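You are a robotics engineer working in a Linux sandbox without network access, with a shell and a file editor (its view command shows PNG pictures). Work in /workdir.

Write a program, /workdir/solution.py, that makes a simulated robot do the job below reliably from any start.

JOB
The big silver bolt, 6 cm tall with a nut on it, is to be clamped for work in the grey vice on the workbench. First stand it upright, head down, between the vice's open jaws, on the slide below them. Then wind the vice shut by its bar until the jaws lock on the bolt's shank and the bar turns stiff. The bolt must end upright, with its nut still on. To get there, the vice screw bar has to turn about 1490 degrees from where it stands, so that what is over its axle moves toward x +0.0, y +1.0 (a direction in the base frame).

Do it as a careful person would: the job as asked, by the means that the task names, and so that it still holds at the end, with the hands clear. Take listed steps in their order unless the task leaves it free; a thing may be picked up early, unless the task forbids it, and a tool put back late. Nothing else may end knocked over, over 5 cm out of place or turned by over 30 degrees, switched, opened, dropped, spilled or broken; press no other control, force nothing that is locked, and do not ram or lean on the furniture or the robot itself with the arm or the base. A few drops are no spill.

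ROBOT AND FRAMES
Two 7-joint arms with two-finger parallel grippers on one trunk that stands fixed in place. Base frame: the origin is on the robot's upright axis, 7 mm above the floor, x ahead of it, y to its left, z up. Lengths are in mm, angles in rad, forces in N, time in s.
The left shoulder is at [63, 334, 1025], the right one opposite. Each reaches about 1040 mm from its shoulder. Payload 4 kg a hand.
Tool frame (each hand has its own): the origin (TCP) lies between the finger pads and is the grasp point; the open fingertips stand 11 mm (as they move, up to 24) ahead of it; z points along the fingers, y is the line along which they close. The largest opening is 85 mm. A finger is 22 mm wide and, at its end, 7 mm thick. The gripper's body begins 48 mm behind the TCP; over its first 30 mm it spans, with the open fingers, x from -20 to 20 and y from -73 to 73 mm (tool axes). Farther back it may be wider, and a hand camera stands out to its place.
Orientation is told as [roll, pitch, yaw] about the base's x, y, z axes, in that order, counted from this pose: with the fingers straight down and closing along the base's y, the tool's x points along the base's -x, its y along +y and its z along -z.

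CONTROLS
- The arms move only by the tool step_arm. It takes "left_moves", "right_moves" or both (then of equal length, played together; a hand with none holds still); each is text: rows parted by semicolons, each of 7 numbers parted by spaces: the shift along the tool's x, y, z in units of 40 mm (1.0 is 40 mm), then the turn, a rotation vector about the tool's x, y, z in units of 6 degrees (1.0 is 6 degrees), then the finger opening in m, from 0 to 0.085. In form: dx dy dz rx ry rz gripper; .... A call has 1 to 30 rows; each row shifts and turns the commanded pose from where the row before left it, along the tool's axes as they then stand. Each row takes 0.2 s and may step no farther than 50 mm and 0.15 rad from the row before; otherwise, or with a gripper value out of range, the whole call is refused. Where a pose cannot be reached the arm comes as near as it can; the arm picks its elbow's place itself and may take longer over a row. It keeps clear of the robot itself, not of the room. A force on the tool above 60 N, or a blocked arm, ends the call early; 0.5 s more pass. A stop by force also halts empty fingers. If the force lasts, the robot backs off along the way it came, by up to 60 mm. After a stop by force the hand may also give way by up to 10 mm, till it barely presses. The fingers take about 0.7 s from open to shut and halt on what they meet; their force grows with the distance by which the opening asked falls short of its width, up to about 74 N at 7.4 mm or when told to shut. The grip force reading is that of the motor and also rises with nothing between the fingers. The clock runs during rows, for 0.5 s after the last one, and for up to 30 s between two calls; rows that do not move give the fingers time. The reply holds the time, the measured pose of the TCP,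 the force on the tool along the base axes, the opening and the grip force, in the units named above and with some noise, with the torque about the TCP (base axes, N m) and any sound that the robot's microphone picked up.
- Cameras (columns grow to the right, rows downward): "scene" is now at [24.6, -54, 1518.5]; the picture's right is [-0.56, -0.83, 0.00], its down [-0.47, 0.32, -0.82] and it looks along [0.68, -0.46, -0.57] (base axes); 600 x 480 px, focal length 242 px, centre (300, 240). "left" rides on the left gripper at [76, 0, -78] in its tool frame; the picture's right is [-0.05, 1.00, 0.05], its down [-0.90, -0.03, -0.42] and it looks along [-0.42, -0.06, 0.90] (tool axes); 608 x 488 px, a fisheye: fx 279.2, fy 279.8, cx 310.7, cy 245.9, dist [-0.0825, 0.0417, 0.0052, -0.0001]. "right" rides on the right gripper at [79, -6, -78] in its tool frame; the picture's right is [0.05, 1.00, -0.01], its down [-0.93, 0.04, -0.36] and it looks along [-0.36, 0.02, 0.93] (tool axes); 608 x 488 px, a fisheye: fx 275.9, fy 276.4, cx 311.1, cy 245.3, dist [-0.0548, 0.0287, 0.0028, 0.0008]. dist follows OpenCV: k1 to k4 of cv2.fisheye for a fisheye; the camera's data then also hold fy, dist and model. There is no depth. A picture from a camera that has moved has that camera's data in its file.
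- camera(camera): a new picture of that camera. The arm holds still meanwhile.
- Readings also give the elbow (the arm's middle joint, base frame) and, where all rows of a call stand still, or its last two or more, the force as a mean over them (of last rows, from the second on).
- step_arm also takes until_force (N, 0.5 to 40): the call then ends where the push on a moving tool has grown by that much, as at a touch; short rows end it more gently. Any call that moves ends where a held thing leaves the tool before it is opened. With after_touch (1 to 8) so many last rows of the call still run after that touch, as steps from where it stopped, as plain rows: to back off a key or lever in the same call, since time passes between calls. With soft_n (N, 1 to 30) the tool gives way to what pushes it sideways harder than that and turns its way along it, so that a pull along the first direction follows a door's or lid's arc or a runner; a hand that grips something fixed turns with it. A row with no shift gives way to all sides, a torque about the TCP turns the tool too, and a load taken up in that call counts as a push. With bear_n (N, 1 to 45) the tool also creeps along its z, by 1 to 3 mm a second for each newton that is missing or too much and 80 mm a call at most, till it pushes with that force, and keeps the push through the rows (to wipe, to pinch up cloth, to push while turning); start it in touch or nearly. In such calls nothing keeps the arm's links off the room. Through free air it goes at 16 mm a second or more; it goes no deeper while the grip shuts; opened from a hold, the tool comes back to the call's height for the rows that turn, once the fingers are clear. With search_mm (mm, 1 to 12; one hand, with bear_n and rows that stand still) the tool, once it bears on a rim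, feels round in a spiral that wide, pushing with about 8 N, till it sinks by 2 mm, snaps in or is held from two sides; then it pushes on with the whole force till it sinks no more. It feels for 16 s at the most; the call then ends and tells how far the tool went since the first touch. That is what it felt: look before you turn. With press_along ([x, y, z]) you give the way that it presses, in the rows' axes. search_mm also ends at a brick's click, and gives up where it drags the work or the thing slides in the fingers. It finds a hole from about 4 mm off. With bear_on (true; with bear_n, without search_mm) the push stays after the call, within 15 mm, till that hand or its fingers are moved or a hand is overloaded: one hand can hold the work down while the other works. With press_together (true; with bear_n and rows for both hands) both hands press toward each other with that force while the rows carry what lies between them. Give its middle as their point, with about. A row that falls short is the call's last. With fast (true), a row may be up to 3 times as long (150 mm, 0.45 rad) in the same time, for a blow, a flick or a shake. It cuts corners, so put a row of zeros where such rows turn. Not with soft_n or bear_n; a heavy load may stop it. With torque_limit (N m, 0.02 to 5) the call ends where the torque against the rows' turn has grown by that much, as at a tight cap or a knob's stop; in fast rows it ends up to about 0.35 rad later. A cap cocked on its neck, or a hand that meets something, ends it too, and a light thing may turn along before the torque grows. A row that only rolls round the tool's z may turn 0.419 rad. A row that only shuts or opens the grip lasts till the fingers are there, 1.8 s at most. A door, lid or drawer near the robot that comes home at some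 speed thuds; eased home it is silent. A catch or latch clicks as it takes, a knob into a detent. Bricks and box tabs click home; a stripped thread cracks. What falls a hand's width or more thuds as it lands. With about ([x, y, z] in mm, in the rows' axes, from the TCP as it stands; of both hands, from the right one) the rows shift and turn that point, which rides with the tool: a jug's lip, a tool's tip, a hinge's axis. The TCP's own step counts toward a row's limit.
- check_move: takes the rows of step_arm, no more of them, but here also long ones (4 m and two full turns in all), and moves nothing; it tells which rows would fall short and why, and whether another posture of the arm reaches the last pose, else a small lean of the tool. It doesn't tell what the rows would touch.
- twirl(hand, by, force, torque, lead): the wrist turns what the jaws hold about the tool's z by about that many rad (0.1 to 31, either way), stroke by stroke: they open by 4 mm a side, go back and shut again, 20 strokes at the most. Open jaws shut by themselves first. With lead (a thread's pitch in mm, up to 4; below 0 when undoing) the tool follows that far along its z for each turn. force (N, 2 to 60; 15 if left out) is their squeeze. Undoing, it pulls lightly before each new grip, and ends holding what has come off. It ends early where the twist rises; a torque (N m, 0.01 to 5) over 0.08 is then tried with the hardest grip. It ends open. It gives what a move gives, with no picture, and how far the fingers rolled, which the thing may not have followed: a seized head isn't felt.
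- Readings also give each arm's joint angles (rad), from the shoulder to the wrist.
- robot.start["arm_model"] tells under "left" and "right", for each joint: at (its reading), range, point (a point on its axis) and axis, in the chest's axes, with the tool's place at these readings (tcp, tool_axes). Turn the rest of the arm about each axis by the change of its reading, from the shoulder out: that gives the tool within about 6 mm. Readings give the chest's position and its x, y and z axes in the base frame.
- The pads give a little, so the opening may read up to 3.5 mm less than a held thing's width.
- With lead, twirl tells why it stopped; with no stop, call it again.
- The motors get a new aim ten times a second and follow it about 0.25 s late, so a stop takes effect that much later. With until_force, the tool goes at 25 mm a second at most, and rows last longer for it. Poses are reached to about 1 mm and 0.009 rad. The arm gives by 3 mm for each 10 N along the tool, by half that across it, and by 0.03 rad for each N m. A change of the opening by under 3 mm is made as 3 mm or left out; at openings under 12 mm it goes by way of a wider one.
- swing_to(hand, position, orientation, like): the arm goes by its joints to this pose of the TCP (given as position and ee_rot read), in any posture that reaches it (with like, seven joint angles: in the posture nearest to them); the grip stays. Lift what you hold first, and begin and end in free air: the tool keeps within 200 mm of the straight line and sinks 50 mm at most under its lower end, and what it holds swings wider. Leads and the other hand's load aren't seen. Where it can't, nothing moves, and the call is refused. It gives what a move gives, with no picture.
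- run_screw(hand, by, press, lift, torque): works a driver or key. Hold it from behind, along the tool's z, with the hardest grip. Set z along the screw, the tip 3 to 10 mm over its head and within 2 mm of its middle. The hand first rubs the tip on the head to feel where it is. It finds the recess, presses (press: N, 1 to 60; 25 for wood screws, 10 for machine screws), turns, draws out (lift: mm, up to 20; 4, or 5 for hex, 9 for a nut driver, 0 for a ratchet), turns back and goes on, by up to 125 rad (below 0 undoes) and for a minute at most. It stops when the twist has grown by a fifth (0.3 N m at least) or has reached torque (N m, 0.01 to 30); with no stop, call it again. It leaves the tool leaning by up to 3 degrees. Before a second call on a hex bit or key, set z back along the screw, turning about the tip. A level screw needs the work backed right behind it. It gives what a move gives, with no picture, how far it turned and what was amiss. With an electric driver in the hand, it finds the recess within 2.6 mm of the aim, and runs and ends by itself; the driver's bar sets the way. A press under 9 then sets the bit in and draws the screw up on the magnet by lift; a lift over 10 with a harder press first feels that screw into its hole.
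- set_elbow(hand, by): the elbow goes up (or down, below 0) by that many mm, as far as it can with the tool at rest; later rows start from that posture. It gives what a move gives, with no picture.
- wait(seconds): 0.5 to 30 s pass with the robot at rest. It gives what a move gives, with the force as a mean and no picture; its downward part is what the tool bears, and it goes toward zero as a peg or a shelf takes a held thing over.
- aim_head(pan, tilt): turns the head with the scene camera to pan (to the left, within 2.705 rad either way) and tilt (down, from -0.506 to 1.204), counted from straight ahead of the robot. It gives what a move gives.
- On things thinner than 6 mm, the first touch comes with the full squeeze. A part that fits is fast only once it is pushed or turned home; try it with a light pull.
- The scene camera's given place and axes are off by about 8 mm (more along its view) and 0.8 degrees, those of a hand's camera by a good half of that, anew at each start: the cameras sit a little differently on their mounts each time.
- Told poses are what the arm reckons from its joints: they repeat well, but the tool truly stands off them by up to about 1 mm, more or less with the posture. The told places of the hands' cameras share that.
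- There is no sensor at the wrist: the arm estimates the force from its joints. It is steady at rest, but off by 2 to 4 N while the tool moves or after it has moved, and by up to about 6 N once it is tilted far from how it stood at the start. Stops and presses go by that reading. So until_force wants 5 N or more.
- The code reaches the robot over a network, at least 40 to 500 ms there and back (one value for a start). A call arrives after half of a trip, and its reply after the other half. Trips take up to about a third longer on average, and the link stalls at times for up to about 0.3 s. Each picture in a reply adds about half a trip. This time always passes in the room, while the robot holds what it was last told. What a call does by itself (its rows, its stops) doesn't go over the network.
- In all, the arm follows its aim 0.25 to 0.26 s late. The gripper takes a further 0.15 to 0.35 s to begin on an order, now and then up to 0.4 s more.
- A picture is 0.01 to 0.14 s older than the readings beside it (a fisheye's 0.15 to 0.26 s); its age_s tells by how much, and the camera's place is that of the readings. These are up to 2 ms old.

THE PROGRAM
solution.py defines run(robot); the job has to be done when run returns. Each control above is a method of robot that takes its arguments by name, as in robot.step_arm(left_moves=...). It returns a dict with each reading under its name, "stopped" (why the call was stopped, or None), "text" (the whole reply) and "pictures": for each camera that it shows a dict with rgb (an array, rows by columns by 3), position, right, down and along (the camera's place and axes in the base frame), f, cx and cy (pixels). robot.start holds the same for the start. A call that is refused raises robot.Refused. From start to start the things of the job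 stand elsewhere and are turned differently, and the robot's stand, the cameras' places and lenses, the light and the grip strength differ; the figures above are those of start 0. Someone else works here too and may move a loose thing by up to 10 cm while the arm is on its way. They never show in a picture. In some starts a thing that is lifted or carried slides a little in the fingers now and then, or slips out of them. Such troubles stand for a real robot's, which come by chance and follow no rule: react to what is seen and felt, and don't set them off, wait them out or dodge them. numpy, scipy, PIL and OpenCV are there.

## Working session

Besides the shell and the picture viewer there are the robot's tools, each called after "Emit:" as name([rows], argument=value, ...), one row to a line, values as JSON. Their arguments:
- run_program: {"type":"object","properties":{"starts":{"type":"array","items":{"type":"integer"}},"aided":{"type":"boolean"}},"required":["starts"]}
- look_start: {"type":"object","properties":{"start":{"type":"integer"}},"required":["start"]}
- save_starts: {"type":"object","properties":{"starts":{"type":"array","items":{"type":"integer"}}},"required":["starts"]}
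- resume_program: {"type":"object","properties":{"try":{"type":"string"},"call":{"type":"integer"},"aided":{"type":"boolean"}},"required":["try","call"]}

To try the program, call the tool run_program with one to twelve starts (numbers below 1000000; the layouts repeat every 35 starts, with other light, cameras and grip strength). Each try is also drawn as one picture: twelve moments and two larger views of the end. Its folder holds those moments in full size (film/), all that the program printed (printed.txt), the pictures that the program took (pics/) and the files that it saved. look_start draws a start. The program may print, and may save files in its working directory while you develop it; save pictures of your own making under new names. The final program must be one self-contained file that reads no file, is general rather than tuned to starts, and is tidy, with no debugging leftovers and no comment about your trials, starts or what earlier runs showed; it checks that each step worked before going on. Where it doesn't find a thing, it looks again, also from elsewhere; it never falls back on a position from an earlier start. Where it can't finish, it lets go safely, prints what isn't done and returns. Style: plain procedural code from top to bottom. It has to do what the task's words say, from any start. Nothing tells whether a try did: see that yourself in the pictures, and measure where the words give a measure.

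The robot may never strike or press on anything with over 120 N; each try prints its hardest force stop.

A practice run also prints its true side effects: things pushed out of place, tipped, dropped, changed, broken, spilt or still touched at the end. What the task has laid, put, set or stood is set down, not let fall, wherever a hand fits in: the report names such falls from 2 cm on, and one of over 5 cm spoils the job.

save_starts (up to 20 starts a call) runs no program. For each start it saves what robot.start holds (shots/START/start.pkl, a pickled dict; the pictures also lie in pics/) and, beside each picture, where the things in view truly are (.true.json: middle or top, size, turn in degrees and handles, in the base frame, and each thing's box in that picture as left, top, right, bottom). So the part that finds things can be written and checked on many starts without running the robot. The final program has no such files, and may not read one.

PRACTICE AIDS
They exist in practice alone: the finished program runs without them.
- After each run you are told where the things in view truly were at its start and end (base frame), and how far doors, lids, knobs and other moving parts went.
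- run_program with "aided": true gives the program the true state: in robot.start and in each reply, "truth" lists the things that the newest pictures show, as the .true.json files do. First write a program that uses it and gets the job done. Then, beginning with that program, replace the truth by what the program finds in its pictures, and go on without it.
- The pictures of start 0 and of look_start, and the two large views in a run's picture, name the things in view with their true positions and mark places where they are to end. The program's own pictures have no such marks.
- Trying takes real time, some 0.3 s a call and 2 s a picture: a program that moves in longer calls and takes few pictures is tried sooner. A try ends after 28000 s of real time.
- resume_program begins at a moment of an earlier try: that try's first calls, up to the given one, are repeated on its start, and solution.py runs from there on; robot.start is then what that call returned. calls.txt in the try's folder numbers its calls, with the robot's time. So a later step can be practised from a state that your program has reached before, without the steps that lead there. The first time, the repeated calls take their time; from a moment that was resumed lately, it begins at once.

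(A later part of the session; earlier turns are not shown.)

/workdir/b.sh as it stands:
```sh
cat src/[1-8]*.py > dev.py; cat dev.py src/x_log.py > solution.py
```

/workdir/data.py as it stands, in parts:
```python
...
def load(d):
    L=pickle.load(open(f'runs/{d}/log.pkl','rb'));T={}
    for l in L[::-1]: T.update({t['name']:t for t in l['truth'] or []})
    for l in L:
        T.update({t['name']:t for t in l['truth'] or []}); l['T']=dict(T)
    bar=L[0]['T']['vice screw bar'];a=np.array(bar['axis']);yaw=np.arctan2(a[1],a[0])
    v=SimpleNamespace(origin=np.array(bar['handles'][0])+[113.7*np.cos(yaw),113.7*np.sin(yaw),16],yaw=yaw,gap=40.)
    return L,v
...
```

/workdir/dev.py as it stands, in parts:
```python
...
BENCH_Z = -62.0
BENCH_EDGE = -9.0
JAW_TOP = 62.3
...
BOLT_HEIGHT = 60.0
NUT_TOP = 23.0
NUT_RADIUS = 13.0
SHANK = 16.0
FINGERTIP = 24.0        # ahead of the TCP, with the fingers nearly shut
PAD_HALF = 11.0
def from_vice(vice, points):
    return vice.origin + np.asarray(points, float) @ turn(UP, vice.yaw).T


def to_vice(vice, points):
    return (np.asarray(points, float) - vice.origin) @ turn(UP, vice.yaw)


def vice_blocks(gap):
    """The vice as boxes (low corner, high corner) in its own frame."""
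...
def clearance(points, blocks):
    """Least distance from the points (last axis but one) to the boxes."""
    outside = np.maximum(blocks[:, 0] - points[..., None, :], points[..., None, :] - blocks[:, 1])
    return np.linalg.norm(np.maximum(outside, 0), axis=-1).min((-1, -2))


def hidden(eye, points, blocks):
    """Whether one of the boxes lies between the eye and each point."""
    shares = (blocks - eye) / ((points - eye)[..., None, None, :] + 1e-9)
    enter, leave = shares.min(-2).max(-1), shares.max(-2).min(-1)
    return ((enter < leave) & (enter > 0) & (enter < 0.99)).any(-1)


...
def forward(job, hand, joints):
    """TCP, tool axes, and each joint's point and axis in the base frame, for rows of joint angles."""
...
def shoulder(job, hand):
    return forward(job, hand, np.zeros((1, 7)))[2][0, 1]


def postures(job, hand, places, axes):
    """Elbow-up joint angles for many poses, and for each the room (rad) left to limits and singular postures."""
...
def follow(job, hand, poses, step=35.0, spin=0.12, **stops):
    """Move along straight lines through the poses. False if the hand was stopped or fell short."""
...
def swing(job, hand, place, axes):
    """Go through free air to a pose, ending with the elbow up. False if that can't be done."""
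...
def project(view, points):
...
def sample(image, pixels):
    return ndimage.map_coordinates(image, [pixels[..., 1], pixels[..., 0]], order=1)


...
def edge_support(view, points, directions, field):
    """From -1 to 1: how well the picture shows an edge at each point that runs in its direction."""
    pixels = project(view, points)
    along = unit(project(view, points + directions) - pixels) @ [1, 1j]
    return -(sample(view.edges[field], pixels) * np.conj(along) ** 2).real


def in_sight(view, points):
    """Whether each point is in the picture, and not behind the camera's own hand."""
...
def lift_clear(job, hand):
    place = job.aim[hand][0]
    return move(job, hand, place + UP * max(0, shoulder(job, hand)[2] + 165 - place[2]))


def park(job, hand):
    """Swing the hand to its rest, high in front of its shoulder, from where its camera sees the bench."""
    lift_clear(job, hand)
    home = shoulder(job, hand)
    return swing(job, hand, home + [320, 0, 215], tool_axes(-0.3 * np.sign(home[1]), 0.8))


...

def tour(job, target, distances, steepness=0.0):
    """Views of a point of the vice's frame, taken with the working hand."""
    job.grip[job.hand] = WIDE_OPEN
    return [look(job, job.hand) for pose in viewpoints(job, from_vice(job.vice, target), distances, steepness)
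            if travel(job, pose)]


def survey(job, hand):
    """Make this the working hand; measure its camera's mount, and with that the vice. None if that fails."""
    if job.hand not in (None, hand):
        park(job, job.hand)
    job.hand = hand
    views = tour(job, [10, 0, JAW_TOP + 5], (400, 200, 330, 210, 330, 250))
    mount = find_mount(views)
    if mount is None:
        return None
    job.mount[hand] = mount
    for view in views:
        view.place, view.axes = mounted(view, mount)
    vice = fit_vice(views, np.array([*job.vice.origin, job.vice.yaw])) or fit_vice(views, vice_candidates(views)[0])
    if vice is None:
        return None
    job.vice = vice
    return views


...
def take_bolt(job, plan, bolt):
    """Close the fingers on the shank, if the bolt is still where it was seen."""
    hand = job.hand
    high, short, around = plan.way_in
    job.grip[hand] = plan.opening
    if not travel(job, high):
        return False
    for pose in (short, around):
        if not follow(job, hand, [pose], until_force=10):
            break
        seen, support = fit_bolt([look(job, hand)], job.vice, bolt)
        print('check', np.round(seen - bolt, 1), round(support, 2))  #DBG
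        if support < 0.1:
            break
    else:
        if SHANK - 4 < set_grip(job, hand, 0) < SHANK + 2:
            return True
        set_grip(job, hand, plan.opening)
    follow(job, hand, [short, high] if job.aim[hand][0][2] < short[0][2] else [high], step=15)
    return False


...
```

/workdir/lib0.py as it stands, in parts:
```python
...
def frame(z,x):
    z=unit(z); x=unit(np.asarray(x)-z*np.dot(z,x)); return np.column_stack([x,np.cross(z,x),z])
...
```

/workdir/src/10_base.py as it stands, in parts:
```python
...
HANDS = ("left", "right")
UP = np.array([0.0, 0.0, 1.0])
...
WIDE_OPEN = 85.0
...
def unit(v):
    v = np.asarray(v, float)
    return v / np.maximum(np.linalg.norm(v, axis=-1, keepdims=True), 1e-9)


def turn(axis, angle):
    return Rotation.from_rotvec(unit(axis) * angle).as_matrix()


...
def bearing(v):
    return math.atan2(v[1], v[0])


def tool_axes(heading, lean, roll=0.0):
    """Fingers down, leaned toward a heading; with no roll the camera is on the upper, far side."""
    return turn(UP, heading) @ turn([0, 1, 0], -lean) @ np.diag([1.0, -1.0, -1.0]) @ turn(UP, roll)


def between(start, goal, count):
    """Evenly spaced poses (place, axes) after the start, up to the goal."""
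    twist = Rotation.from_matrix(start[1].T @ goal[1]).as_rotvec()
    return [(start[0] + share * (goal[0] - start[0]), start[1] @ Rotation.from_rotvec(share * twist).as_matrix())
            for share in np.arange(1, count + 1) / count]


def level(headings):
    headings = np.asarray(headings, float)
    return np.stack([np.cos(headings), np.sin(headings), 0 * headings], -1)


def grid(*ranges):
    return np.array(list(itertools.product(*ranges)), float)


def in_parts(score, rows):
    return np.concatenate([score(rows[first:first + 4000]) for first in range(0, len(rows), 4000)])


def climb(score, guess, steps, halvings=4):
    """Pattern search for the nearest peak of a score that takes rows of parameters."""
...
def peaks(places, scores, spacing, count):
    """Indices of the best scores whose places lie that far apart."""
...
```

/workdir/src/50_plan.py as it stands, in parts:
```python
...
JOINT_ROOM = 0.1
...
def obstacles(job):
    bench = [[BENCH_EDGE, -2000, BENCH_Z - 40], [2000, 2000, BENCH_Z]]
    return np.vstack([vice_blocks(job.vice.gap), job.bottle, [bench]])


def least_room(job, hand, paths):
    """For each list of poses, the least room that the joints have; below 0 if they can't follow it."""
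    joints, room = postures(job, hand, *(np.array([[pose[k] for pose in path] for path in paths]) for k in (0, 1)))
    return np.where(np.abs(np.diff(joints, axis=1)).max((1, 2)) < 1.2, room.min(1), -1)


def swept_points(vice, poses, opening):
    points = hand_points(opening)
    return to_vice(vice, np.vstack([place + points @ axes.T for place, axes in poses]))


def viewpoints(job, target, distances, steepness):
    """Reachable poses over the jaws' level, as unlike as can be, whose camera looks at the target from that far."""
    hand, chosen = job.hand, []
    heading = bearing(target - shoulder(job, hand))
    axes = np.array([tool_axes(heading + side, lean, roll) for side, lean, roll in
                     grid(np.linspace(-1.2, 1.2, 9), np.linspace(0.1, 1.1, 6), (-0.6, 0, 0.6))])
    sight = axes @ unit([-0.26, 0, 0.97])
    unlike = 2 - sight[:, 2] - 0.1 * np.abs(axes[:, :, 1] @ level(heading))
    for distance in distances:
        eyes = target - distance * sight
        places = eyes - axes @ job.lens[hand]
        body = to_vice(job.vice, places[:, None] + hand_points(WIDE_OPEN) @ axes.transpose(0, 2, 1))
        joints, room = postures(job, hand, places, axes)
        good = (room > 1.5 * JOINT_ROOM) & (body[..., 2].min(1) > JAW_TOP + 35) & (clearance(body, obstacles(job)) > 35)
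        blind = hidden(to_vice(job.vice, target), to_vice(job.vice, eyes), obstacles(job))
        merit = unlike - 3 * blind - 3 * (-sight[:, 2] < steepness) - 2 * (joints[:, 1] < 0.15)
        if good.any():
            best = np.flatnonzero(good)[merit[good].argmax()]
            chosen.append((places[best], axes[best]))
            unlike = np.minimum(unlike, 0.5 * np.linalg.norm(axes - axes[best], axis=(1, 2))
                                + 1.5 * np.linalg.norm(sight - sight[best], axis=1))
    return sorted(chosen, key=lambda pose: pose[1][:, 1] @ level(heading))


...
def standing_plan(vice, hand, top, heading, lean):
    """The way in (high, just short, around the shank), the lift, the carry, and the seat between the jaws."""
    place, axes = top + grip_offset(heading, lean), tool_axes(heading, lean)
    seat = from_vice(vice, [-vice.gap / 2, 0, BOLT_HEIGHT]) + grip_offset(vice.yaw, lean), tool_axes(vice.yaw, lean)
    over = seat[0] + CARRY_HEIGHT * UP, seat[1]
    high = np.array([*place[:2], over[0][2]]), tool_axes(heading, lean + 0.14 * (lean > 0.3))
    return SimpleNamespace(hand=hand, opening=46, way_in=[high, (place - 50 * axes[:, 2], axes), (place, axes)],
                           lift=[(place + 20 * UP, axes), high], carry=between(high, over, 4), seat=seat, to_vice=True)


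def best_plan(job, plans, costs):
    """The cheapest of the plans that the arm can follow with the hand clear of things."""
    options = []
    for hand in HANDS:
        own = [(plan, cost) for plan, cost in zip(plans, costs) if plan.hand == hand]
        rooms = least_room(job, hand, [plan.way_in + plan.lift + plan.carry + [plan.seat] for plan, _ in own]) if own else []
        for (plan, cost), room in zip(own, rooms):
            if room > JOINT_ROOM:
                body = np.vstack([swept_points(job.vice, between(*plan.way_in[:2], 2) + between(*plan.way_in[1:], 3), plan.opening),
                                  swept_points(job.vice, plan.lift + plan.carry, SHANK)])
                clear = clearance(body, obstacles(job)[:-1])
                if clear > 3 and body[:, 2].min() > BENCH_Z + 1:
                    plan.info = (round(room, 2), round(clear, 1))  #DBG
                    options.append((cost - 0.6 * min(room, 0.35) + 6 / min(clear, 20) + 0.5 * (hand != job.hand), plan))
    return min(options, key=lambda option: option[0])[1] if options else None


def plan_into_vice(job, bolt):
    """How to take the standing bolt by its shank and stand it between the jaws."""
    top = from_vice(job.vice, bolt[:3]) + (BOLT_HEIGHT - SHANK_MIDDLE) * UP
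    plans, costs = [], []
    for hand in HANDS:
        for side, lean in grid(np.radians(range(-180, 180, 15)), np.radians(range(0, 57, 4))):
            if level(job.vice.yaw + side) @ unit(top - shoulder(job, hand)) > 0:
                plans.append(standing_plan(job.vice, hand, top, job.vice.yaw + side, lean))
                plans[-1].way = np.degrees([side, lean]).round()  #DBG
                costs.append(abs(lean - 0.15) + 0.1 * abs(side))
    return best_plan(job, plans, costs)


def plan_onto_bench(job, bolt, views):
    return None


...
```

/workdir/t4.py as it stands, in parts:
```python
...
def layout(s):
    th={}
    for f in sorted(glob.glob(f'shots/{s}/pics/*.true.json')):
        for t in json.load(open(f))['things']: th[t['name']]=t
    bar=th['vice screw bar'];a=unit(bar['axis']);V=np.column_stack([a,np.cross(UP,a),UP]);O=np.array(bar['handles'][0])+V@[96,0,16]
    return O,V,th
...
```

```bash
cd /workdir && cat > src/40_bolt.py <<'EOF'
# ---------------------------------------------------------------- finding the bolt

# A bolt's pose is (x, y, z, heading, tilt) in the vice's frame: the middle of its bare shank,
# and the way from head to tip.
SHANK_MIDDLE = (NUT_TOP + BOLT_HEIGHT) / 2
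RIM = np.radians(range(15, 360, 30))
# The parts of its outline, as rows of: height, radius, angle from the side that faces the camera,
# whether the outline runs round the bolt there, weight.
OUTLINE_PARTS = [grid(range(28, 58, 7), [SHANK / 2], [-math.pi / 2], [0], [7]),
                 grid(range(28, 58, 7), [SHANK / 2], [math.pi / 2], [0], [7]),
                 grid([4, 11, 19], [NUT_RADIUS], [-math.pi / 2, math.pi / 2], [0], [4]),
                 grid([BOLT_HEIGHT], [SHANK / 2 - 0.5], RIM, [1], [4]),
                 np.vstack([grid([NUT_TOP], [NUT_RADIUS - 0.5], RIM, [1], [2]),
                            grid([0], [NUT_RADIUS], RIM[np.cos(RIM) > 0], [1], [3])])]
OUTLINE = np.vstack(OUTLINE_PARTS)


def bolt_axes(poses):
    return level(poses[..., 3]) * np.sin(poses[..., 4:]) + UP * np.cos(poses[..., 4:])


def sees(view, vice, places):
    """Whether the view shows these points of the vice's frame."""
    return in_sight(view, from_vice(vice, places)) & ~hidden(to_vice(vice, view.place), places, vice_blocks(vice.gap))


def bolt_support(views, vice, poses, field, outline=OUTLINE):
    """How well the views that can see each pose show a bolt's outline there, with no strong colour inside it."""
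    middles, axes = from_vice(vice, poses[:, None, :3]), bolt_axes(poses[:, None]) @ turn(UP, vice.yaw).T
    height, radius, angle, on_rim, weight = outline.T[..., None]
    total, count = 0, 0
    for view in views:
        toward = unit(view.place - middles)
        side = unit(np.cross(axes, toward))
        outward = np.cos(angle) * np.cross(side, axes) + np.sin(angle) * side
        directions = np.where(on_rim, np.cross(axes, outward), axes)
        points = middles + (height - SHANK_MIDDLE) * axes + radius * outward
        shares = weight[:, 0] * np.sqrt(1.001 - (directions * toward).sum(2) ** 2)
        support = (shares * edge_support(view, points, directions, field)).sum(1) / shares.sum(1)
        colour = sample(view.colour, project(view, middles + axes * grid([-36, -24, -8, 10])))
        seen = sees(view, vice, poses[:, :3])
        total += seen * (support - 1.5 * np.maximum(colour - 0.09, 0).mean(1))
        count += seen
    return total / (0.7 * count + 0.3 * len(views))


def shank_contrast(views, vice, places):
    """How much the shank's width round each place is darker than its surroundings, and free of colour."""
    middles, total = from_vice(vice, places[:, None]), 0
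    for view in views:
        ring = level(RIM[::2]) @ view.axes.T
        inner, outer = project(view, middles + 5 * ring), project(view, middles + 20 * ring)
        darker = np.sort(sample(view.brightness, outer))[:, 2] - np.sort(sample(view.brightness, inner))[:, 1]
        total += np.clip(darker, -0.1, 0.4) - np.maximum(sample(view.colour, inner).mean(1) - 0.15, 0)
    return total


def fit_bolt(views, vice, pose):
    """The best pose near this one and its likeness to the bolt, in which the weakest part of the outline counts."""
    lying = pose[4] > 0
    pose, support = climb(lambda rows: bolt_support(views, vice, rows, "sharp"), pose,
                          [1.5, 1.5, 1.5 * lying, 0.1 * lying, 0.1 * lying], 3)
    if lying and (pose[2] < BENCH_Z + 4 or abs(math.cos(pose[4])) > 0.55):
        return pose, 0.0
    weakest = min(bolt_support(views, vice, pose[None], "sharp", part)[0] for part in OUTLINE_PARTS)
    return pose, support + 0.5 * weakest - 0.1 * lying


def bolt_candidates(views, vice, centre, reach):
    """Poses, with their likeness, of what may be the bolt standing or lying on the bench, the likeliest first."""
    spots = np.asarray(centre)[:2] + grid(*[np.arange(-reach, reach + 1, 3)] * 2)
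    spots = np.column_stack([spots, np.full(len(spots), BENCH_Z)])
    spots = spots[(spots[:, 0] > BENCH_EDGE - 20) & (clearance(spots[:, None], vice_blocks(vice.gap)) > 3)]
    found = []
    for height, ways in ((SHANK_MIDDLE, [(0, 0)]), (NUT_RADIUS - 1, np.radians(grid(range(0, 360, 15), [90])))):
        places = spots + height * UP
        contrast = in_parts(lambda rows: shank_contrast(views, vice, rows), places)
        poses = np.array([[*place, *way] for place in places[np.argsort(-contrast)[:16000 // len(ways)]] for way in ways])
        scores = in_parts(lambda rows: bolt_support(views, vice, rows, "blurred"), poses)
        found += [fit_bolt(views, vice, poses[index])
                  for index in peaks(np.hstack([poses[:, :3], 12 * bolt_axes(poses)]), scores, 15, 5)]
    return sorted(found, key=lambda fit: -fit[1])


def find_tip(views, vice):
    """The pose of a bolt that stands upright on the slide, found by its round tip between the jaws, or None."""
    def roundness(rows):
        points, directions = from_vice(vice, rows[:, None] + (SHANK / 2 - 0.5) * level(RIM)), level(RIM + vice.yaw)
        support = np.mean([edge_support(view, points, np.cross(UP, directions), "sharp") for view in views], 0)
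        return support.mean(1) - 0.5 * support.std(1)

    tips = grid(np.arange(-vice.gap + 2, -1), range(-24, 25), BOLT_HEIGHT + np.array([-3, 0, 3]))
    tip, support = climb(roundness, tips[roundness(tips).argmax()], [0.5, 0.5, 1], 2)
    print('tip', tip, round(support, 2))  #DBG
    return np.array([*tip[:2], SHANK_MIDDLE, 0, 0]) if support > 0.25 and abs(tip[2] - BOLT_HEIGHT) < 4 else None


# ---------------------------------------------------------------- the rest of the bench

def bottle_blocks(views, vice):
    """A box round the spray bottle, the tall thing near the vice, known by its green collar over a white neck."""
    spots = grid(range(0, 650, 6), range(-500, 500, 6), [BENCH_Z])
    neck, collar = grid([0], [0], [140, 160, 180]), 10 * level(RIM[::2]) + 218 * UP
    points = from_vice(vice, spots[:, None] + np.vstack([neck, collar]))
    green = sum(np.clip(sample(view.tint[..., 1] - view.tint[..., ::2].max(2), project(view, points)) / 0.2, 0, 1)
                for view in views)
    likeness = green[:, len(neck):].mean(1) - green[:, :len(neck)].mean(1)
    if likeness.max() < 1.5:
        return np.empty((0, 2, 3))
    return spots[likeness.argmax()] + [[[-50, -50, 0], [50, 50, 275]]]


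def bare_spots(views, vice, bolt):
    """Spots of the bench with nothing round them but the bolt, if that."""
    spots = grid(range(50, 400, 20), range(-500, 300, 20), [BENCH_Z])
    places = spots[:, None] + np.vstack([radius * level(RIM) for radius in (8, 22, 36)])
    white, count = 0, 0
    for view in views:
        seen = sees(view, vice, places)
        white += seen * sample(view.white, project(view, from_vice(vice, places)))
        count += seen
    under_bolt = np.linalg.norm(places[..., None, :] - bolt[:3] - bolt_axes(bolt) * grid([-32, -12, 8]), axis=-1)
    return spots[((white > 0.45 * count) | (under_bolt.min(2) < 22)).all(1)]


EOF
python - <<'EOF'
s=open('src/50_plan.py').read()
s=s.replace('''def plan_onto_bench(job, bolt, views):
    return None
''','''def lying_grips(vice, bolt):
    """Poses with the fingers across the lying bolt's shank and their tips just over the bench, each with its cost."""
    middle, axis = from_vice(vice, bolt[:3]), turn(UP, vice.yaw) @ bolt_axes(bolt)
    grips = []
    for slant, roll, flip in grid(np.radians(range(-45, 56, 10)), (-0.3, 0, 0.3), (-1, 1)):
        across = turn(axis, roll) @ unit(np.cross(UP, axis))
        along = turn(across, slant) @ np.cross(across, axis)
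        axes = np.column_stack([np.cross(flip * across, along), flip * across, along])
        place = middle - FINGERTIP * along
        spare = swept_points(vice, [(place, axes)], 2 * SHANK)[:, 2].min() - BENCH_Z - 4
        depth = min(spare / -along[2], 10)
        if depth + PAD_HALF * abs(math.tan(slant)) > 2.5:
            grips.append((abs(slant - 0.5) + 2 * abs(roll), (place + depth * along, axes)))
    return grips


def plan_onto_bench(job, bolt, views):
    """How to stand the lying bolt up on a bare spot or, failing that, to lay it where that can be done."""
    vice, plans, costs = job.vice, [], []
    middle, axis = from_vice(vice, bolt[:3]), turn(UP, vice.yaw) @ bolt_axes(bolt)
    upright = turn(np.cross(axis, UP), math.acos(axis[2]))
    spots = bare_spots(views, vice, bolt)
    spots = from_vice(vice, spots[clearance(spots[:, None], obstacles(job)[:-1]) > 45])
    for hand in HANDS:
        home = shoulder(job, hand)
        spot_costs = np.linalg.norm(spots - middle, axis=1) / 300 + np.maximum(np.linalg.norm(spots - home, axis=1), 600) / 150
        for grip_cost, (place, axes) in lying_grips(vice, bolt):
            raised = place + 60 * UP, axes
            way_in = [(place + 110 * UP - 70 * axes[:, 2] + 30 * unit(home - place), axes), (place - 50 * axes[:, 2], axes), (place, axes)]
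            if not len(spots) or least_room(job, hand, [way_in + [raised]])[0] < JOINT_ROOM:
                continue
            for index, heading, stand in itertools.product(peaks(spots, -spot_costs, 90, 3), np.radians(range(-180, 180, 30)), (True, False)):
                change = turn(UP, heading) @ (upright if stand else np.eye(3))
                seat = spots[index] + (SHANK_MIDDLE if stand else NUT_RADIUS) * UP + change @ (place - middle), change @ axes
                if seat[1][2, 2] < -0.15:
                    over = seat[0] + (25 if stand else 55) * UP, seat[1]
                    plans.append(SimpleNamespace(hand=hand, opening=2 * SHANK, way_in=way_in, lift=[raised],
                                                 carry=between(raised, over, 6), seat=seat))
                    plans[-1].way = (stand, round(grip_cost, 2), round(heading, 1), to_vice(vice, spots[index]).round(), seat[1][2].round(2))  #DBG
                    awkward = abs(unit(spots[index] - home) @ change @ axis + 0.5)
                    costs.append(grip_cost + spot_costs[index] + 0.15 * abs(heading) + (0 if stand else 4 + awkward))
    return best_plan(job, plans, costs)
''')
s=s.replace('''        good = (room > 1.5 * JOINT_ROOM) & (body[..., 2].min(1) > JAW_TOP + 35) & (clearance(body, obstacles(job)) > 35)
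''','''        good = (room > 1.5 * JOINT_ROOM) & (body[..., 2].min(1) > JAW_TOP + 35) \\
            & (body[..., 0].max(1) < job.bottle[:, 0, 0].min(initial=400) - 50)
''').replace("- 2 * (joints[:, 1] < 0.15)","- 2 * (joints[:, 1] < 0.15) - (np.abs(joints[:, 6]) > 2.3)")
s=s.replace(', to_vice=True','')
a=s.index('def best_plan');b=s.index('def plan_into_vice')
s=s[:a]+'''def best_plan(job, plans, costs):
    """The cheapest of the plans that the arm can follow with the hand clear of things."""
    costs = np.array(costs, float)
    for hand in HANDS:
        own = [index for index, plan in enumerate(plans) if plan.hand == hand]
        if own:
            rooms = least_room(job, hand, [plans[k].way_in + plans[k].lift + plans[k].carry + [plans[k].seat] for k in own])
            costs[own] += np.where(rooms > JOINT_ROOM, 0.5 * (hand != job.hand) - 0.6 * np.minimum(rooms, 0.35), np.inf)
    best, least = None, np.inf
    for index in np.argsort(costs):
        plan = plans[index]
        if costs[index] >= least:
            break
        high, short, around = plan.way_in
        body = np.vstack([swept_points(job.vice, [high] + between(high, short, 3) + between(short, around, 3), plan.opening),
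                          swept_points(job.vice, plan.lift + plan.carry, SHANK)])
        at_seat = swept_points(job.vice, [plan.seat], plan.opening)
        clear = min(clearance(body, vice_blocks(job.vice.gap)), clearance(body, job.bottle) / 3, 20)
        cost = costs[index] + 6 / max(clear, 1) - 0.3
        if clear > 3 and cost < least and clearance(np.vstack([body, at_seat]), obstacles(job)) > 2:
            best, least = plan, cost
            plan.info = round(clear, 1)  #DBG
    return best


'''+s[b:]
open('src/50_plan.py','w').write(s)
s=open('src/15_shapes.py').read().replace(".min((-1, -2))",".min((-1, -2), initial=np.inf)");open('src/15_shapes.py','w').write(s)
s=open('src/10_base.py').read()
s=s.replace('''    return [(start[0] + share * (goal[0] - start[0]), start[1] @ Rotation.from_rotvec(share * twist).as_matrix())
            for share in np.arange(1, count + 1) / count]''','''    shares = np.arange(1, count + 1)[:, None] / count
    return list(zip(start[0] + shares * (goal[0] - start[0]), start[1] @ Rotation.from_rotvec(shares * twist).as_matrix()))''')
open('src/10_base.py','w').write(s)
s=open('src/60_look.py').read()
a=s.index('def park');b=s.index('def tour')
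s=s[:a]+'''def rest_pose(job, hand):
    """High in front of the shoulder, from where the hand's camera overlooks the bench."""
    home = shoulder(job, hand)
    return home + [320, 0, 215], tool_axes(-0.3 * np.sign(home[1]), 0.8)


def travel(job, goal):
    """Take the empty working hand through free air: in a straight line, else by its joints, drawn back if need be."""
    hand = job.hand

    def margin(poses):
        body = swept_points(job.vice, poses, WIDE_OPEN)
        return min(clearance(body, obstacles(job)), clearance(body, job.bottle) / 2)

    for back in np.array([[0, 0, 0], [-30, 0, 50], [0, 0, 130], [-130, 0, 80]]) @ turn(UP, job.vice.yaw).T:
        start = job.aim[hand]
        first, last = (start[0] + back, start[1]), (goal[0] + back, goal[1])
        ends, room = postures(job, hand, [first[0], last[0]], [first[1], last[1]])
        if room[1] < 0 or room[0] == -1 and back.any():
            continue
        drift = job.now[hand + "_joint angles"] - postures(job, hand, *start)[0]
        places, axes = forward(job, hand, np.linspace(ends[0] + drift, ends[1], 12))[:2]
        line = np.linspace(first[0], last[0], 12)
        joints, room = postures(job, hand, line, axes)
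        smooth = room.min() > 0.03 and joints[:, 1].min() > 0.03 and np.abs([drift, *np.diff(joints, axis=0)]).max() < 0.8
        if smooth and margin(zip(line, axes)) > min(20, margin([start, goal]) - 3):
            if follow(job, hand, [first, *zip(line[1:-1], axes[1:-1]), last, goal]):
                return True
        elif margin(zip(places, axes)) > min(40, margin([start, goal]) + 10):
            print('swing', back.round(), round(room.min(), 2), round(joints[:, 1].min(), 2), np.abs(drift).max().round(2))  #DBG
            if follow(job, hand, [first]) and swing(job, hand, *last) and follow(job, hand, [goal]):
                return True
    print('no way')  #DBG
    return False


def park(job):
    if not travel(job, rest_pose(job, job.hand)):
        lift_clear(job, job.hand)


'''+s[b:]
s=s.replace('park(job, job.hand)','park(job)')
open('src/60_look.py','w').write(s)
s=open('src/70_work.py').read()
s=s.replace('park(job, job.hand)','park(job)').replace('park(job, hand)','swing(job, hand, *rest_pose(job, hand))')
s=s.replace("if support < 0.1:","if support < 0.1 or math.dist(seen[:2], bolt[:2]) > 4.5:")
open('src/70_work.py','w').write(s)
EOF
sh b.sh; python t15.py; cat > t18.py <<'EOF'
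from dev import *
import dev,time,pickle,sys
from t4 import layout
np.set_printoptions(suppress=True,precision=2,legacy='1.25')
rng=np.random.default_rng(1)
def mk(s):
    d=pickle.load(open(f'shots/{s}/start.pkl','rb'))
    O,V,th=layout(s); vice=SimpleNamespace(origin=O+17.7*V[:,0],yaw=bearing(V[:,0]),gap=40.)
    job=SimpleNamespace(robot=SimpleNamespace(start=d),now=d,lens={h:np.array([77,0,-78.]) for h in HANDS},vice=vice,hand='left')
    b=to_vice(vice,th['spray bottle']['centre'])*[1,1,0]+BENCH_Z*UP if 'spray bottle' in th else np.array([420,-200,BENCH_Z]);job.bottle=b+np.array([[[-50,-50,0],[50,50,275]]])
    return job,th
def spots(views,vice,bolt):
    g=grid(range(50,270,20),range(-140,130,20),[BENCH_Z]);return np.vstack([g,grid([50,70,90],[-260,-280],[BENCH_Z])])
dev.bare_spots=spots
if __name__=='__main__':
  for s in map(int,sys.argv[1:]):
    job,th=mk(s);b=to_vice(job.vice,th['axle bolt']['centre']);t=time.time();r=''
    for h in range(0,360,45):
        p=plan_onto_bench(job,np.r_[b[:2]+25*level(math.radians(h))[:2],-50,math.radians(h),math.pi/2],[])
        r+='-' if p is None else 'SL'[not p.way[0]]
    print(s,b.round(),r,round(time.time()-t))
EOF
python t18.py 0 5 7 9 14 15 17 20 23 31
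```

```text
22 [[ 2. -5.]] 9 [[1. 2.]] 0 [[ 0. -5.]] 1 [[3. 3.]] 3 [[-7. -1.]] 5 [[ 3. -6.]] 7 [[-19.   5.]] 10 [[-7.  1.]] 14 [[-16.   1.]] 15 [[-21.  -0.]] 17 [[ 4. -2.]] 20 [[-6.  1.]] 23 [[-6.  2.]] 25 [[ 2. -7.]] 0 [169. -99. -32.] LSLSSSSL 21
5 [ 190. -115.  -32.] LLLLSSSS 18
7 [ 212. -130.  -32.] L-SSS-LL 10
9 [215. -93. -32.] LLLLSSSS 14
14 [217. -70. -32.] SSSSSSSL 25
15 [ 264. -155.  -32.] LLSSSS-L 13
17 [  41. -147.  -32.] LLLLSSSL 23
20 [138. -45. -32.] LL-----L 60
23 [  48. -119.  -32.] LLLLSSSS 33
31 [190. -54. -33.] LLLSSSSL 16
```

```bash
cd /workdir && ls && cat b.sh && wc -l src/*.py && cat src/10_base.py src/15_shapes.py src/20_arm.py
```

```text
b.sh
cal4.pkl
crops.py
data.py
dev.py
feat.pkl
geo.py
lib0.py
m2.pkl
mont.py
mounts.pkl
pics
runs
shots
show.py
solution.py
src
start0
summ.py
t1.py
t10.py
t11.py
t12.py
t13.py
t14.py
t15.py
t16.py
t17.py
t18.py
t2.py
t3.py
t4.py
t5.py
t6.py
t7.py
t8.py
t9.py
v
cat src/[1-8]*.py > dev.py; cat dev.py src/x_log.py > solution.py
   82 src/10_base.py
   87 src/15_shapes.py
  104 src/20_arm.py
  111 src/30_pictures.py
   71 src/35_vice.py
  125 src/40_bolt.py
  172 src/50_plan.py
  115 src/60_look.py
  158 src/70_work.py
   70 src/x_aided.py
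    7 src/x_lift.py
   32 src/x_log.py
   22 src/x_probe.py
 1156 total
import itertools
import math
from types import SimpleNamespace

import cv2
import numpy as np
from scipy import ndimage
from scipy.optimize import least_squares
from scipy.spatial.transform import Rotation

HANDS = ("left", "right")
UP = np.array([0.0, 0.0, 1.0])
FINGERS_DOWN = np.diag([-1.0, 1.0, -1.0])
WIDE_OPEN = 85.0


# ---------------------------------------------------------------- geometry

def unit(v):
    v = np.asarray(v, float)
    return v / np.maximum(np.linalg.norm(v, axis=-1, keepdims=True), 1e-9)


def turn(axis, angle):
    return Rotation.from_rotvec(unit(axis) * angle).as_matrix()


def angle_between(a, b):
    return math.acos(np.clip((np.trace(a.T @ b) - 1) / 2, -1, 1))


def bearing(v):
    return math.atan2(v[1], v[0])


def tool_axes(heading, lean, roll=0.0):
    """Fingers down, leaned toward a heading; with no roll the camera is on the upper, far side."""
    return turn(UP, heading) @ turn([0, 1, 0], -lean) @ np.diag([1.0, -1.0, -1.0]) @ turn(UP, roll)


def between(start, goal, count):
    """Evenly spaced poses (place, axes) after the start, up to the goal."""
    twist = Rotation.from_matrix(start[1].T @ goal[1]).as_rotvec()
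    shares = np.arange(1, count + 1)[:, None] / count
    return list(zip(start[0] + shares * (goal[0] - start[0]), start[1] @ Rotation.from_rotvec(shares * twist).as_matrix()))


def level(headings):
    headings = np.asarray(headings, float)
    return np.stack([np.cos(headings), np.sin(headings), 0 * headings], -1)


def grid(*ranges):
    return np.array(list(itertools.product(*ranges)), float)


def in_parts(score, rows):
    return np.concatenate([score(rows[first:first + 4000]) for first in range(0, len(rows), 4000)])


def climb(score, guess, steps, halvings=4):
    """Pattern search for the nearest peak of a score that takes rows of parameters."""
    offsets = grid(*[(0, -step, step) if step else (0,) for step in steps])
    for _ in range(40):
        scores = score(guess + offsets)
        guess = guess + offsets[scores.argmax()]
        if scores.argmax() == 0:
            offsets, halvings = offsets / 2, halvings - 1
            if halvings < 0:
                break
    return guess, scores.max()


def peaks(places, scores, spacing, count):
    """Indices of the best scores whose places lie that far apart."""
    scores, found = scores.copy(), []
    while len(found) < count and np.isfinite(scores.max()):
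        found.append(scores.argmax())
        scores[np.linalg.norm(places - places[found[-1]], axis=1) < spacing] = -np.inf
    return found


# ---------------------------------------------------------------- shapes

# The vice's frame: origin on the slide's top under the middle of the fixed jaw's face,
# x along the screw and away from the bar, z up.
BENCH_Z = -62.0
BENCH_EDGE = -9.0
JAW_TOP = 62.3
SCREW_Z = -16.0
BAR_X = -73.7           # from the moving jaw's face
BAR_REACH = 76.0
SCREW_LEAD = 6.0
BOLT_HEIGHT = 60.0
NUT_TOP = 23.0
NUT_RADIUS = 13.0
SHANK = 16.0
FINGERTIP = 24.0        # ahead of the TCP, with the fingers nearly shut
PAD_HALF = 11.0


def from_vice(vice, points):
    return vice.origin + np.asarray(points, float) @ turn(UP, vice.yaw).T


def to_vice(vice, points):
    return (np.asarray(points, float) - vice.origin) @ turn(UP, vice.yaw)


def vice_blocks(gap):
    """The vice as boxes (low corner, high corner) in its own frame."""
    fixed = [[[0, -70, 36], [25, 70, 62]], [[9, -38, -50], [36, 38, 62]], [[9, -40, -50], [50, 40, 42]],
             [[9, -40, -50], [95, 40, 0]], [[9, -33, -32], [115, 33, 26]], [[-9, -85, BENCH_Z], [120, 85, -48]],
             [[-gap - 8, -21, -32], [148 - gap, 21, 0]]]
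    moving = [[[-24, -70, 36], [0, 70, 62]], [[-33, -35, -34], [-7, 35, 62]],
              [[-44, -35, -34], [-7, 35, 42]], [[-56, -35, -34], [-7, 35, 22]]]
    return np.vstack([fixed, np.array(moving) - [gap, 0, 0]])


def mirrored_edges(lines):
    """Points along the lines and along their mirror images across the screw, and the lines' directions."""
    lines = np.array(lines, float)
    points, directions = [], []
    for a, b in np.vstack([lines, lines * [1, -1, 1]]):
        points.extend(np.linspace(a, b, 4))
        directions.extend([unit(b - a)] * 4)
    return np.array(points), np.array(directions)


FIXED_EDGES = mirrored_edges(
    [[(0, 8, JAW_TOP), (0, 66, JAW_TOP)], [(6.3, 8, JAW_TOP), (6.3, 66, JAW_TOP)], [(25, 43, 62), (25, 66, 62)],
     [(36, 4, 62), (36, 32, 62)], [(3, 70.5, 62), (22, 70.5, 62)], [(55.5, 4, 26), (55.5, 28, 26)],
     [(115, 4, 26), (115, 28, 26)], [(60, 32.5, 26), (110, 32.5, 26)], [(25, 85.5, -52), (95, 85.5, -52)],
     [(120.5, 45, -49), (120.5, 62, -49)]])
MOVING_EDGES = mirrored_edges(
    [[(0, 12, JAW_TOP), (0, 66, JAW_TOP)], [(-6.6, 8, JAW_TOP), (-6.6, 66, JAW_TOP)],
     [(-23.8, 42, 62), (-23.8, 66, 62)], [(-33, 4, 62), (-33, 30, 62)], [(-3, 70.5, 62), (-21, 70.5, 62)]])


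def hand_blocks(opening):
    """The fingers, gripper, camera and wrist as boxes in the tool frame."""
    half, tip = opening / 2, FINGERTIP - 13 * (opening / WIDE_OPEN) ** 2
    finger = np.array([[[-11, half, tip - 6], [11, half + 7, tip]], [[-11, half, tip - 38], [11, half + 13, tip - 7]],
                       [[-14, half, -34], [14, half + 30, tip - 40]]])
    body = [[[x0, -y, z0], [x1, y, z1]] for x0, x1, y, z0, z1 in (
        (-15, 15, half / 2 + 48, -50, -38), (-20, 20, half / 4 + 61, -90, -58), (-38, 38, 38, -150, -98),
        (-44, 44, 44, -260, -160), (-44, 44, 44, -350, -290), (40, 82, 46, -200, -142), (55, 98, 20, -115, -76))]
    return np.vstack([finger, np.sort(finger * [1, -1, 1], axis=1), body])


def hand_points(opening):
    blocks = hand_blocks(opening)
    shares = grid(*[(0, 0.5, 1)] * 3)
    return (blocks[:, None, 0] + shares * (blocks[:, 1] - blocks[:, 0])[:, None]).reshape(-1, 3)


def clearance(points, blocks):
    """Least distance from the points (last axis but one) to the boxes."""
    outside = np.maximum(blocks[:, 0] - points[..., None, :], points[..., None, :] - blocks[:, 1])
    return np.linalg.norm(np.maximum(outside, 0), axis=-1).min((-1, -2), initial=np.inf)


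def hidden(eye, points, blocks):
    """Whether one of the boxes lies between the eye and each point."""
    shares = (blocks - eye) / ((points - eye)[..., None, None, :] + 1e-9)
    enter, leave = shares.min(-2).max(-1), shares.max(-2).min(-1)
    return ((enter < leave) & (enter > 0) & (enter < 0.99)).any(-1)


# ---------------------------------------------------------------- arm kinematics

def forward(job, hand, joints):
    """TCP, tool axes, and each joint's point and axis in the base frame, for rows of joint angles."""
    model = job.robot.start["arm_model"][hand]
    rot = np.tile(np.array(job.now["chest axes"], float).T, (len(joints), 1, 1))
    shift = np.tile(np.array(job.now["chest position"], float), (len(joints), 1))
    points, axes = [], []
    for point, axis, change in zip(np.array(model["point"]), unit(model["axis"]), (joints - model["at"]).T):
        points.append(shift + rot @ point)
        axes.append(rot @ axis)
        rot = rot @ Rotation.from_rotvec(change[:, None] * axis).as_matrix()
        shift = points[-1] - rot @ point
    return shift + rot @ model["tcp"], rot @ np.array(model["tool_axes"]).T, np.stack(points, 1), np.stack(axes, 1)


def shoulder(job, hand):
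    return forward(job, hand, np.zeros((1, 7)))[2][0, 1]


def postures(job, hand, places, axes):
    """Elbow-up joint angles for many poses, and for each the room (rad) left to limits and singular postures."""
    axes = np.asarray(axes, float)
    shape = np.broadcast_shapes(np.shape(places)[:-1], axes.shape[:-2])
    places = np.broadcast_to(places, shape + (3,)).reshape(-1, 3)
    axes = np.broadcast_to(axes, shape + (3, 3)).reshape(-1, 3, 3)
    joints = np.tile([0.0, 0.6, 0.0, 1.4, 0.0, 1.0, 0.0], (len(places), 1))
    tcp, _, points, joint_axes = forward(job, hand, joints[:1])
    wrists = places - np.linalg.norm(tcp - points[0, 5]) * axes[:, :, 2] - points[0, 1]
    joints[:, 0] = (np.arctan2(wrists[:, 1], wrists[:, 0]) - bearing(tcp[0] - points[0, 1])) * joint_axes[0, 0, 2]
    for _ in range(25):
        tcp, rot, points, joint_axes = forward(job, hand, joints)
        miss = np.hstack([(places - tcp) / 300, Rotation.from_matrix(axes @ rot.transpose(0, 2, 1)).as_rotvec()])
        effect = np.concatenate([np.cross(joint_axes, tcp[:, None] - points) / 300, joint_axes], 2)
        effect[:, 2] = 0
        step = np.linalg.solve(effect @ effect.transpose(0, 2, 1) + 1e-3 * np.eye(7), effect @ miss[..., None])[..., 0]
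        joints += step / np.maximum(1, np.abs(step).max(1, keepdims=True) / 0.4)
    low, high = np.array(job.robot.start["arm_model"][hand]["range"]).T
    low[3], low[5] = low[3] + 0.2, 0.15
    room = np.minimum(joints - low, high - joints).min(1)
    room[np.linalg.norm(miss, axis=1) > 0.005] = -1
    return joints.reshape(shape + (7,)), room.reshape(shape)


# ---------------------------------------------------------------- moving

def measured_pose(job, hand):
    rot = Rotation.from_euler("xyz", job.now[hand + "_ee_rot"]).as_matrix()
    return np.array(job.now[hand + "_position"], float), rot @ FINGERS_DOWN


def take_reply(job, hand, reply, place, axes):
    """Keep the newest readings and the commanded pose. True if the hand is where it was sent."""
    job.now = reply
    here, rot = measured_pose(job, hand)
    arrived = not reply["stopped"] and np.linalg.norm(here - place) < 4 and angle_between(rot, axes) < 0.04
    job.aim[hand] = (np.array(place, float), axes) if arrived else (here, rot)
    return arrived


def follow(job, hand, poses, step=35.0, spin=0.12, **stops):
    """Move along straight lines through the poses. False if the hand was stopped or fell short."""
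    place, axes = job.aim[hand]
    rows, ends = [], []
    for goal, goal_axes in poses:
        shift, twist = goal - place, Rotation.from_matrix(axes.T @ goal_axes).as_rotvec()
        count = max(1, math.ceil(np.linalg.norm(shift) / step), math.ceil(np.linalg.norm(twist) / spin))
        for _ in range(count):
            row = [*(axes.T @ shift / count / 40), *(np.degrees(twist) / count / 6), job.grip[hand] / 1000]
            rows.append(" ".join(f"{v:.5f}" for v in row))
            place, axes = place + shift / count, axes @ Rotation.from_rotvec(twist / count).as_matrix()
            ends.append((place, axes))
    arrived = False
    for first in range(0, len(rows), 30):
        reply = job.robot.step_arm(**{hand + "_moves": "; ".join(rows[first:first + 30])}, **stops)
        arrived = take_reply(job, hand, reply, *ends[first:first + 30][-1])
        if not arrived:
            break
    return arrived


def move(job, hand, place, axes=None, **options):
    return follow(job, hand, [(place, job.aim[hand][1] if axes is None else axes)], **options)


def set_grip(job, hand, opening):
    job.grip[hand] = opening
    follow(job, hand, [job.aim[hand]] * 4)
    return job.now[hand + "_opening"]


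def swing(job, hand, place, axes):
    """Go through free air to a pose, ending with the elbow up. False if that can't be done."""
    like = postures(job, hand, place, axes)[0]
    angles = Rotation.from_matrix(axes @ FINGERS_DOWN).as_euler("xyz")
    try:
        reply = job.robot.swing_to(hand=hand, position=[float(v) for v in place], orientation=angles.tolist(),
                                   like=like.tolist())
    except job.robot.Refused as why:
        print("refused", why)  #DBG
        return False
    return take_reply(job, hand, reply, place, axes)
```

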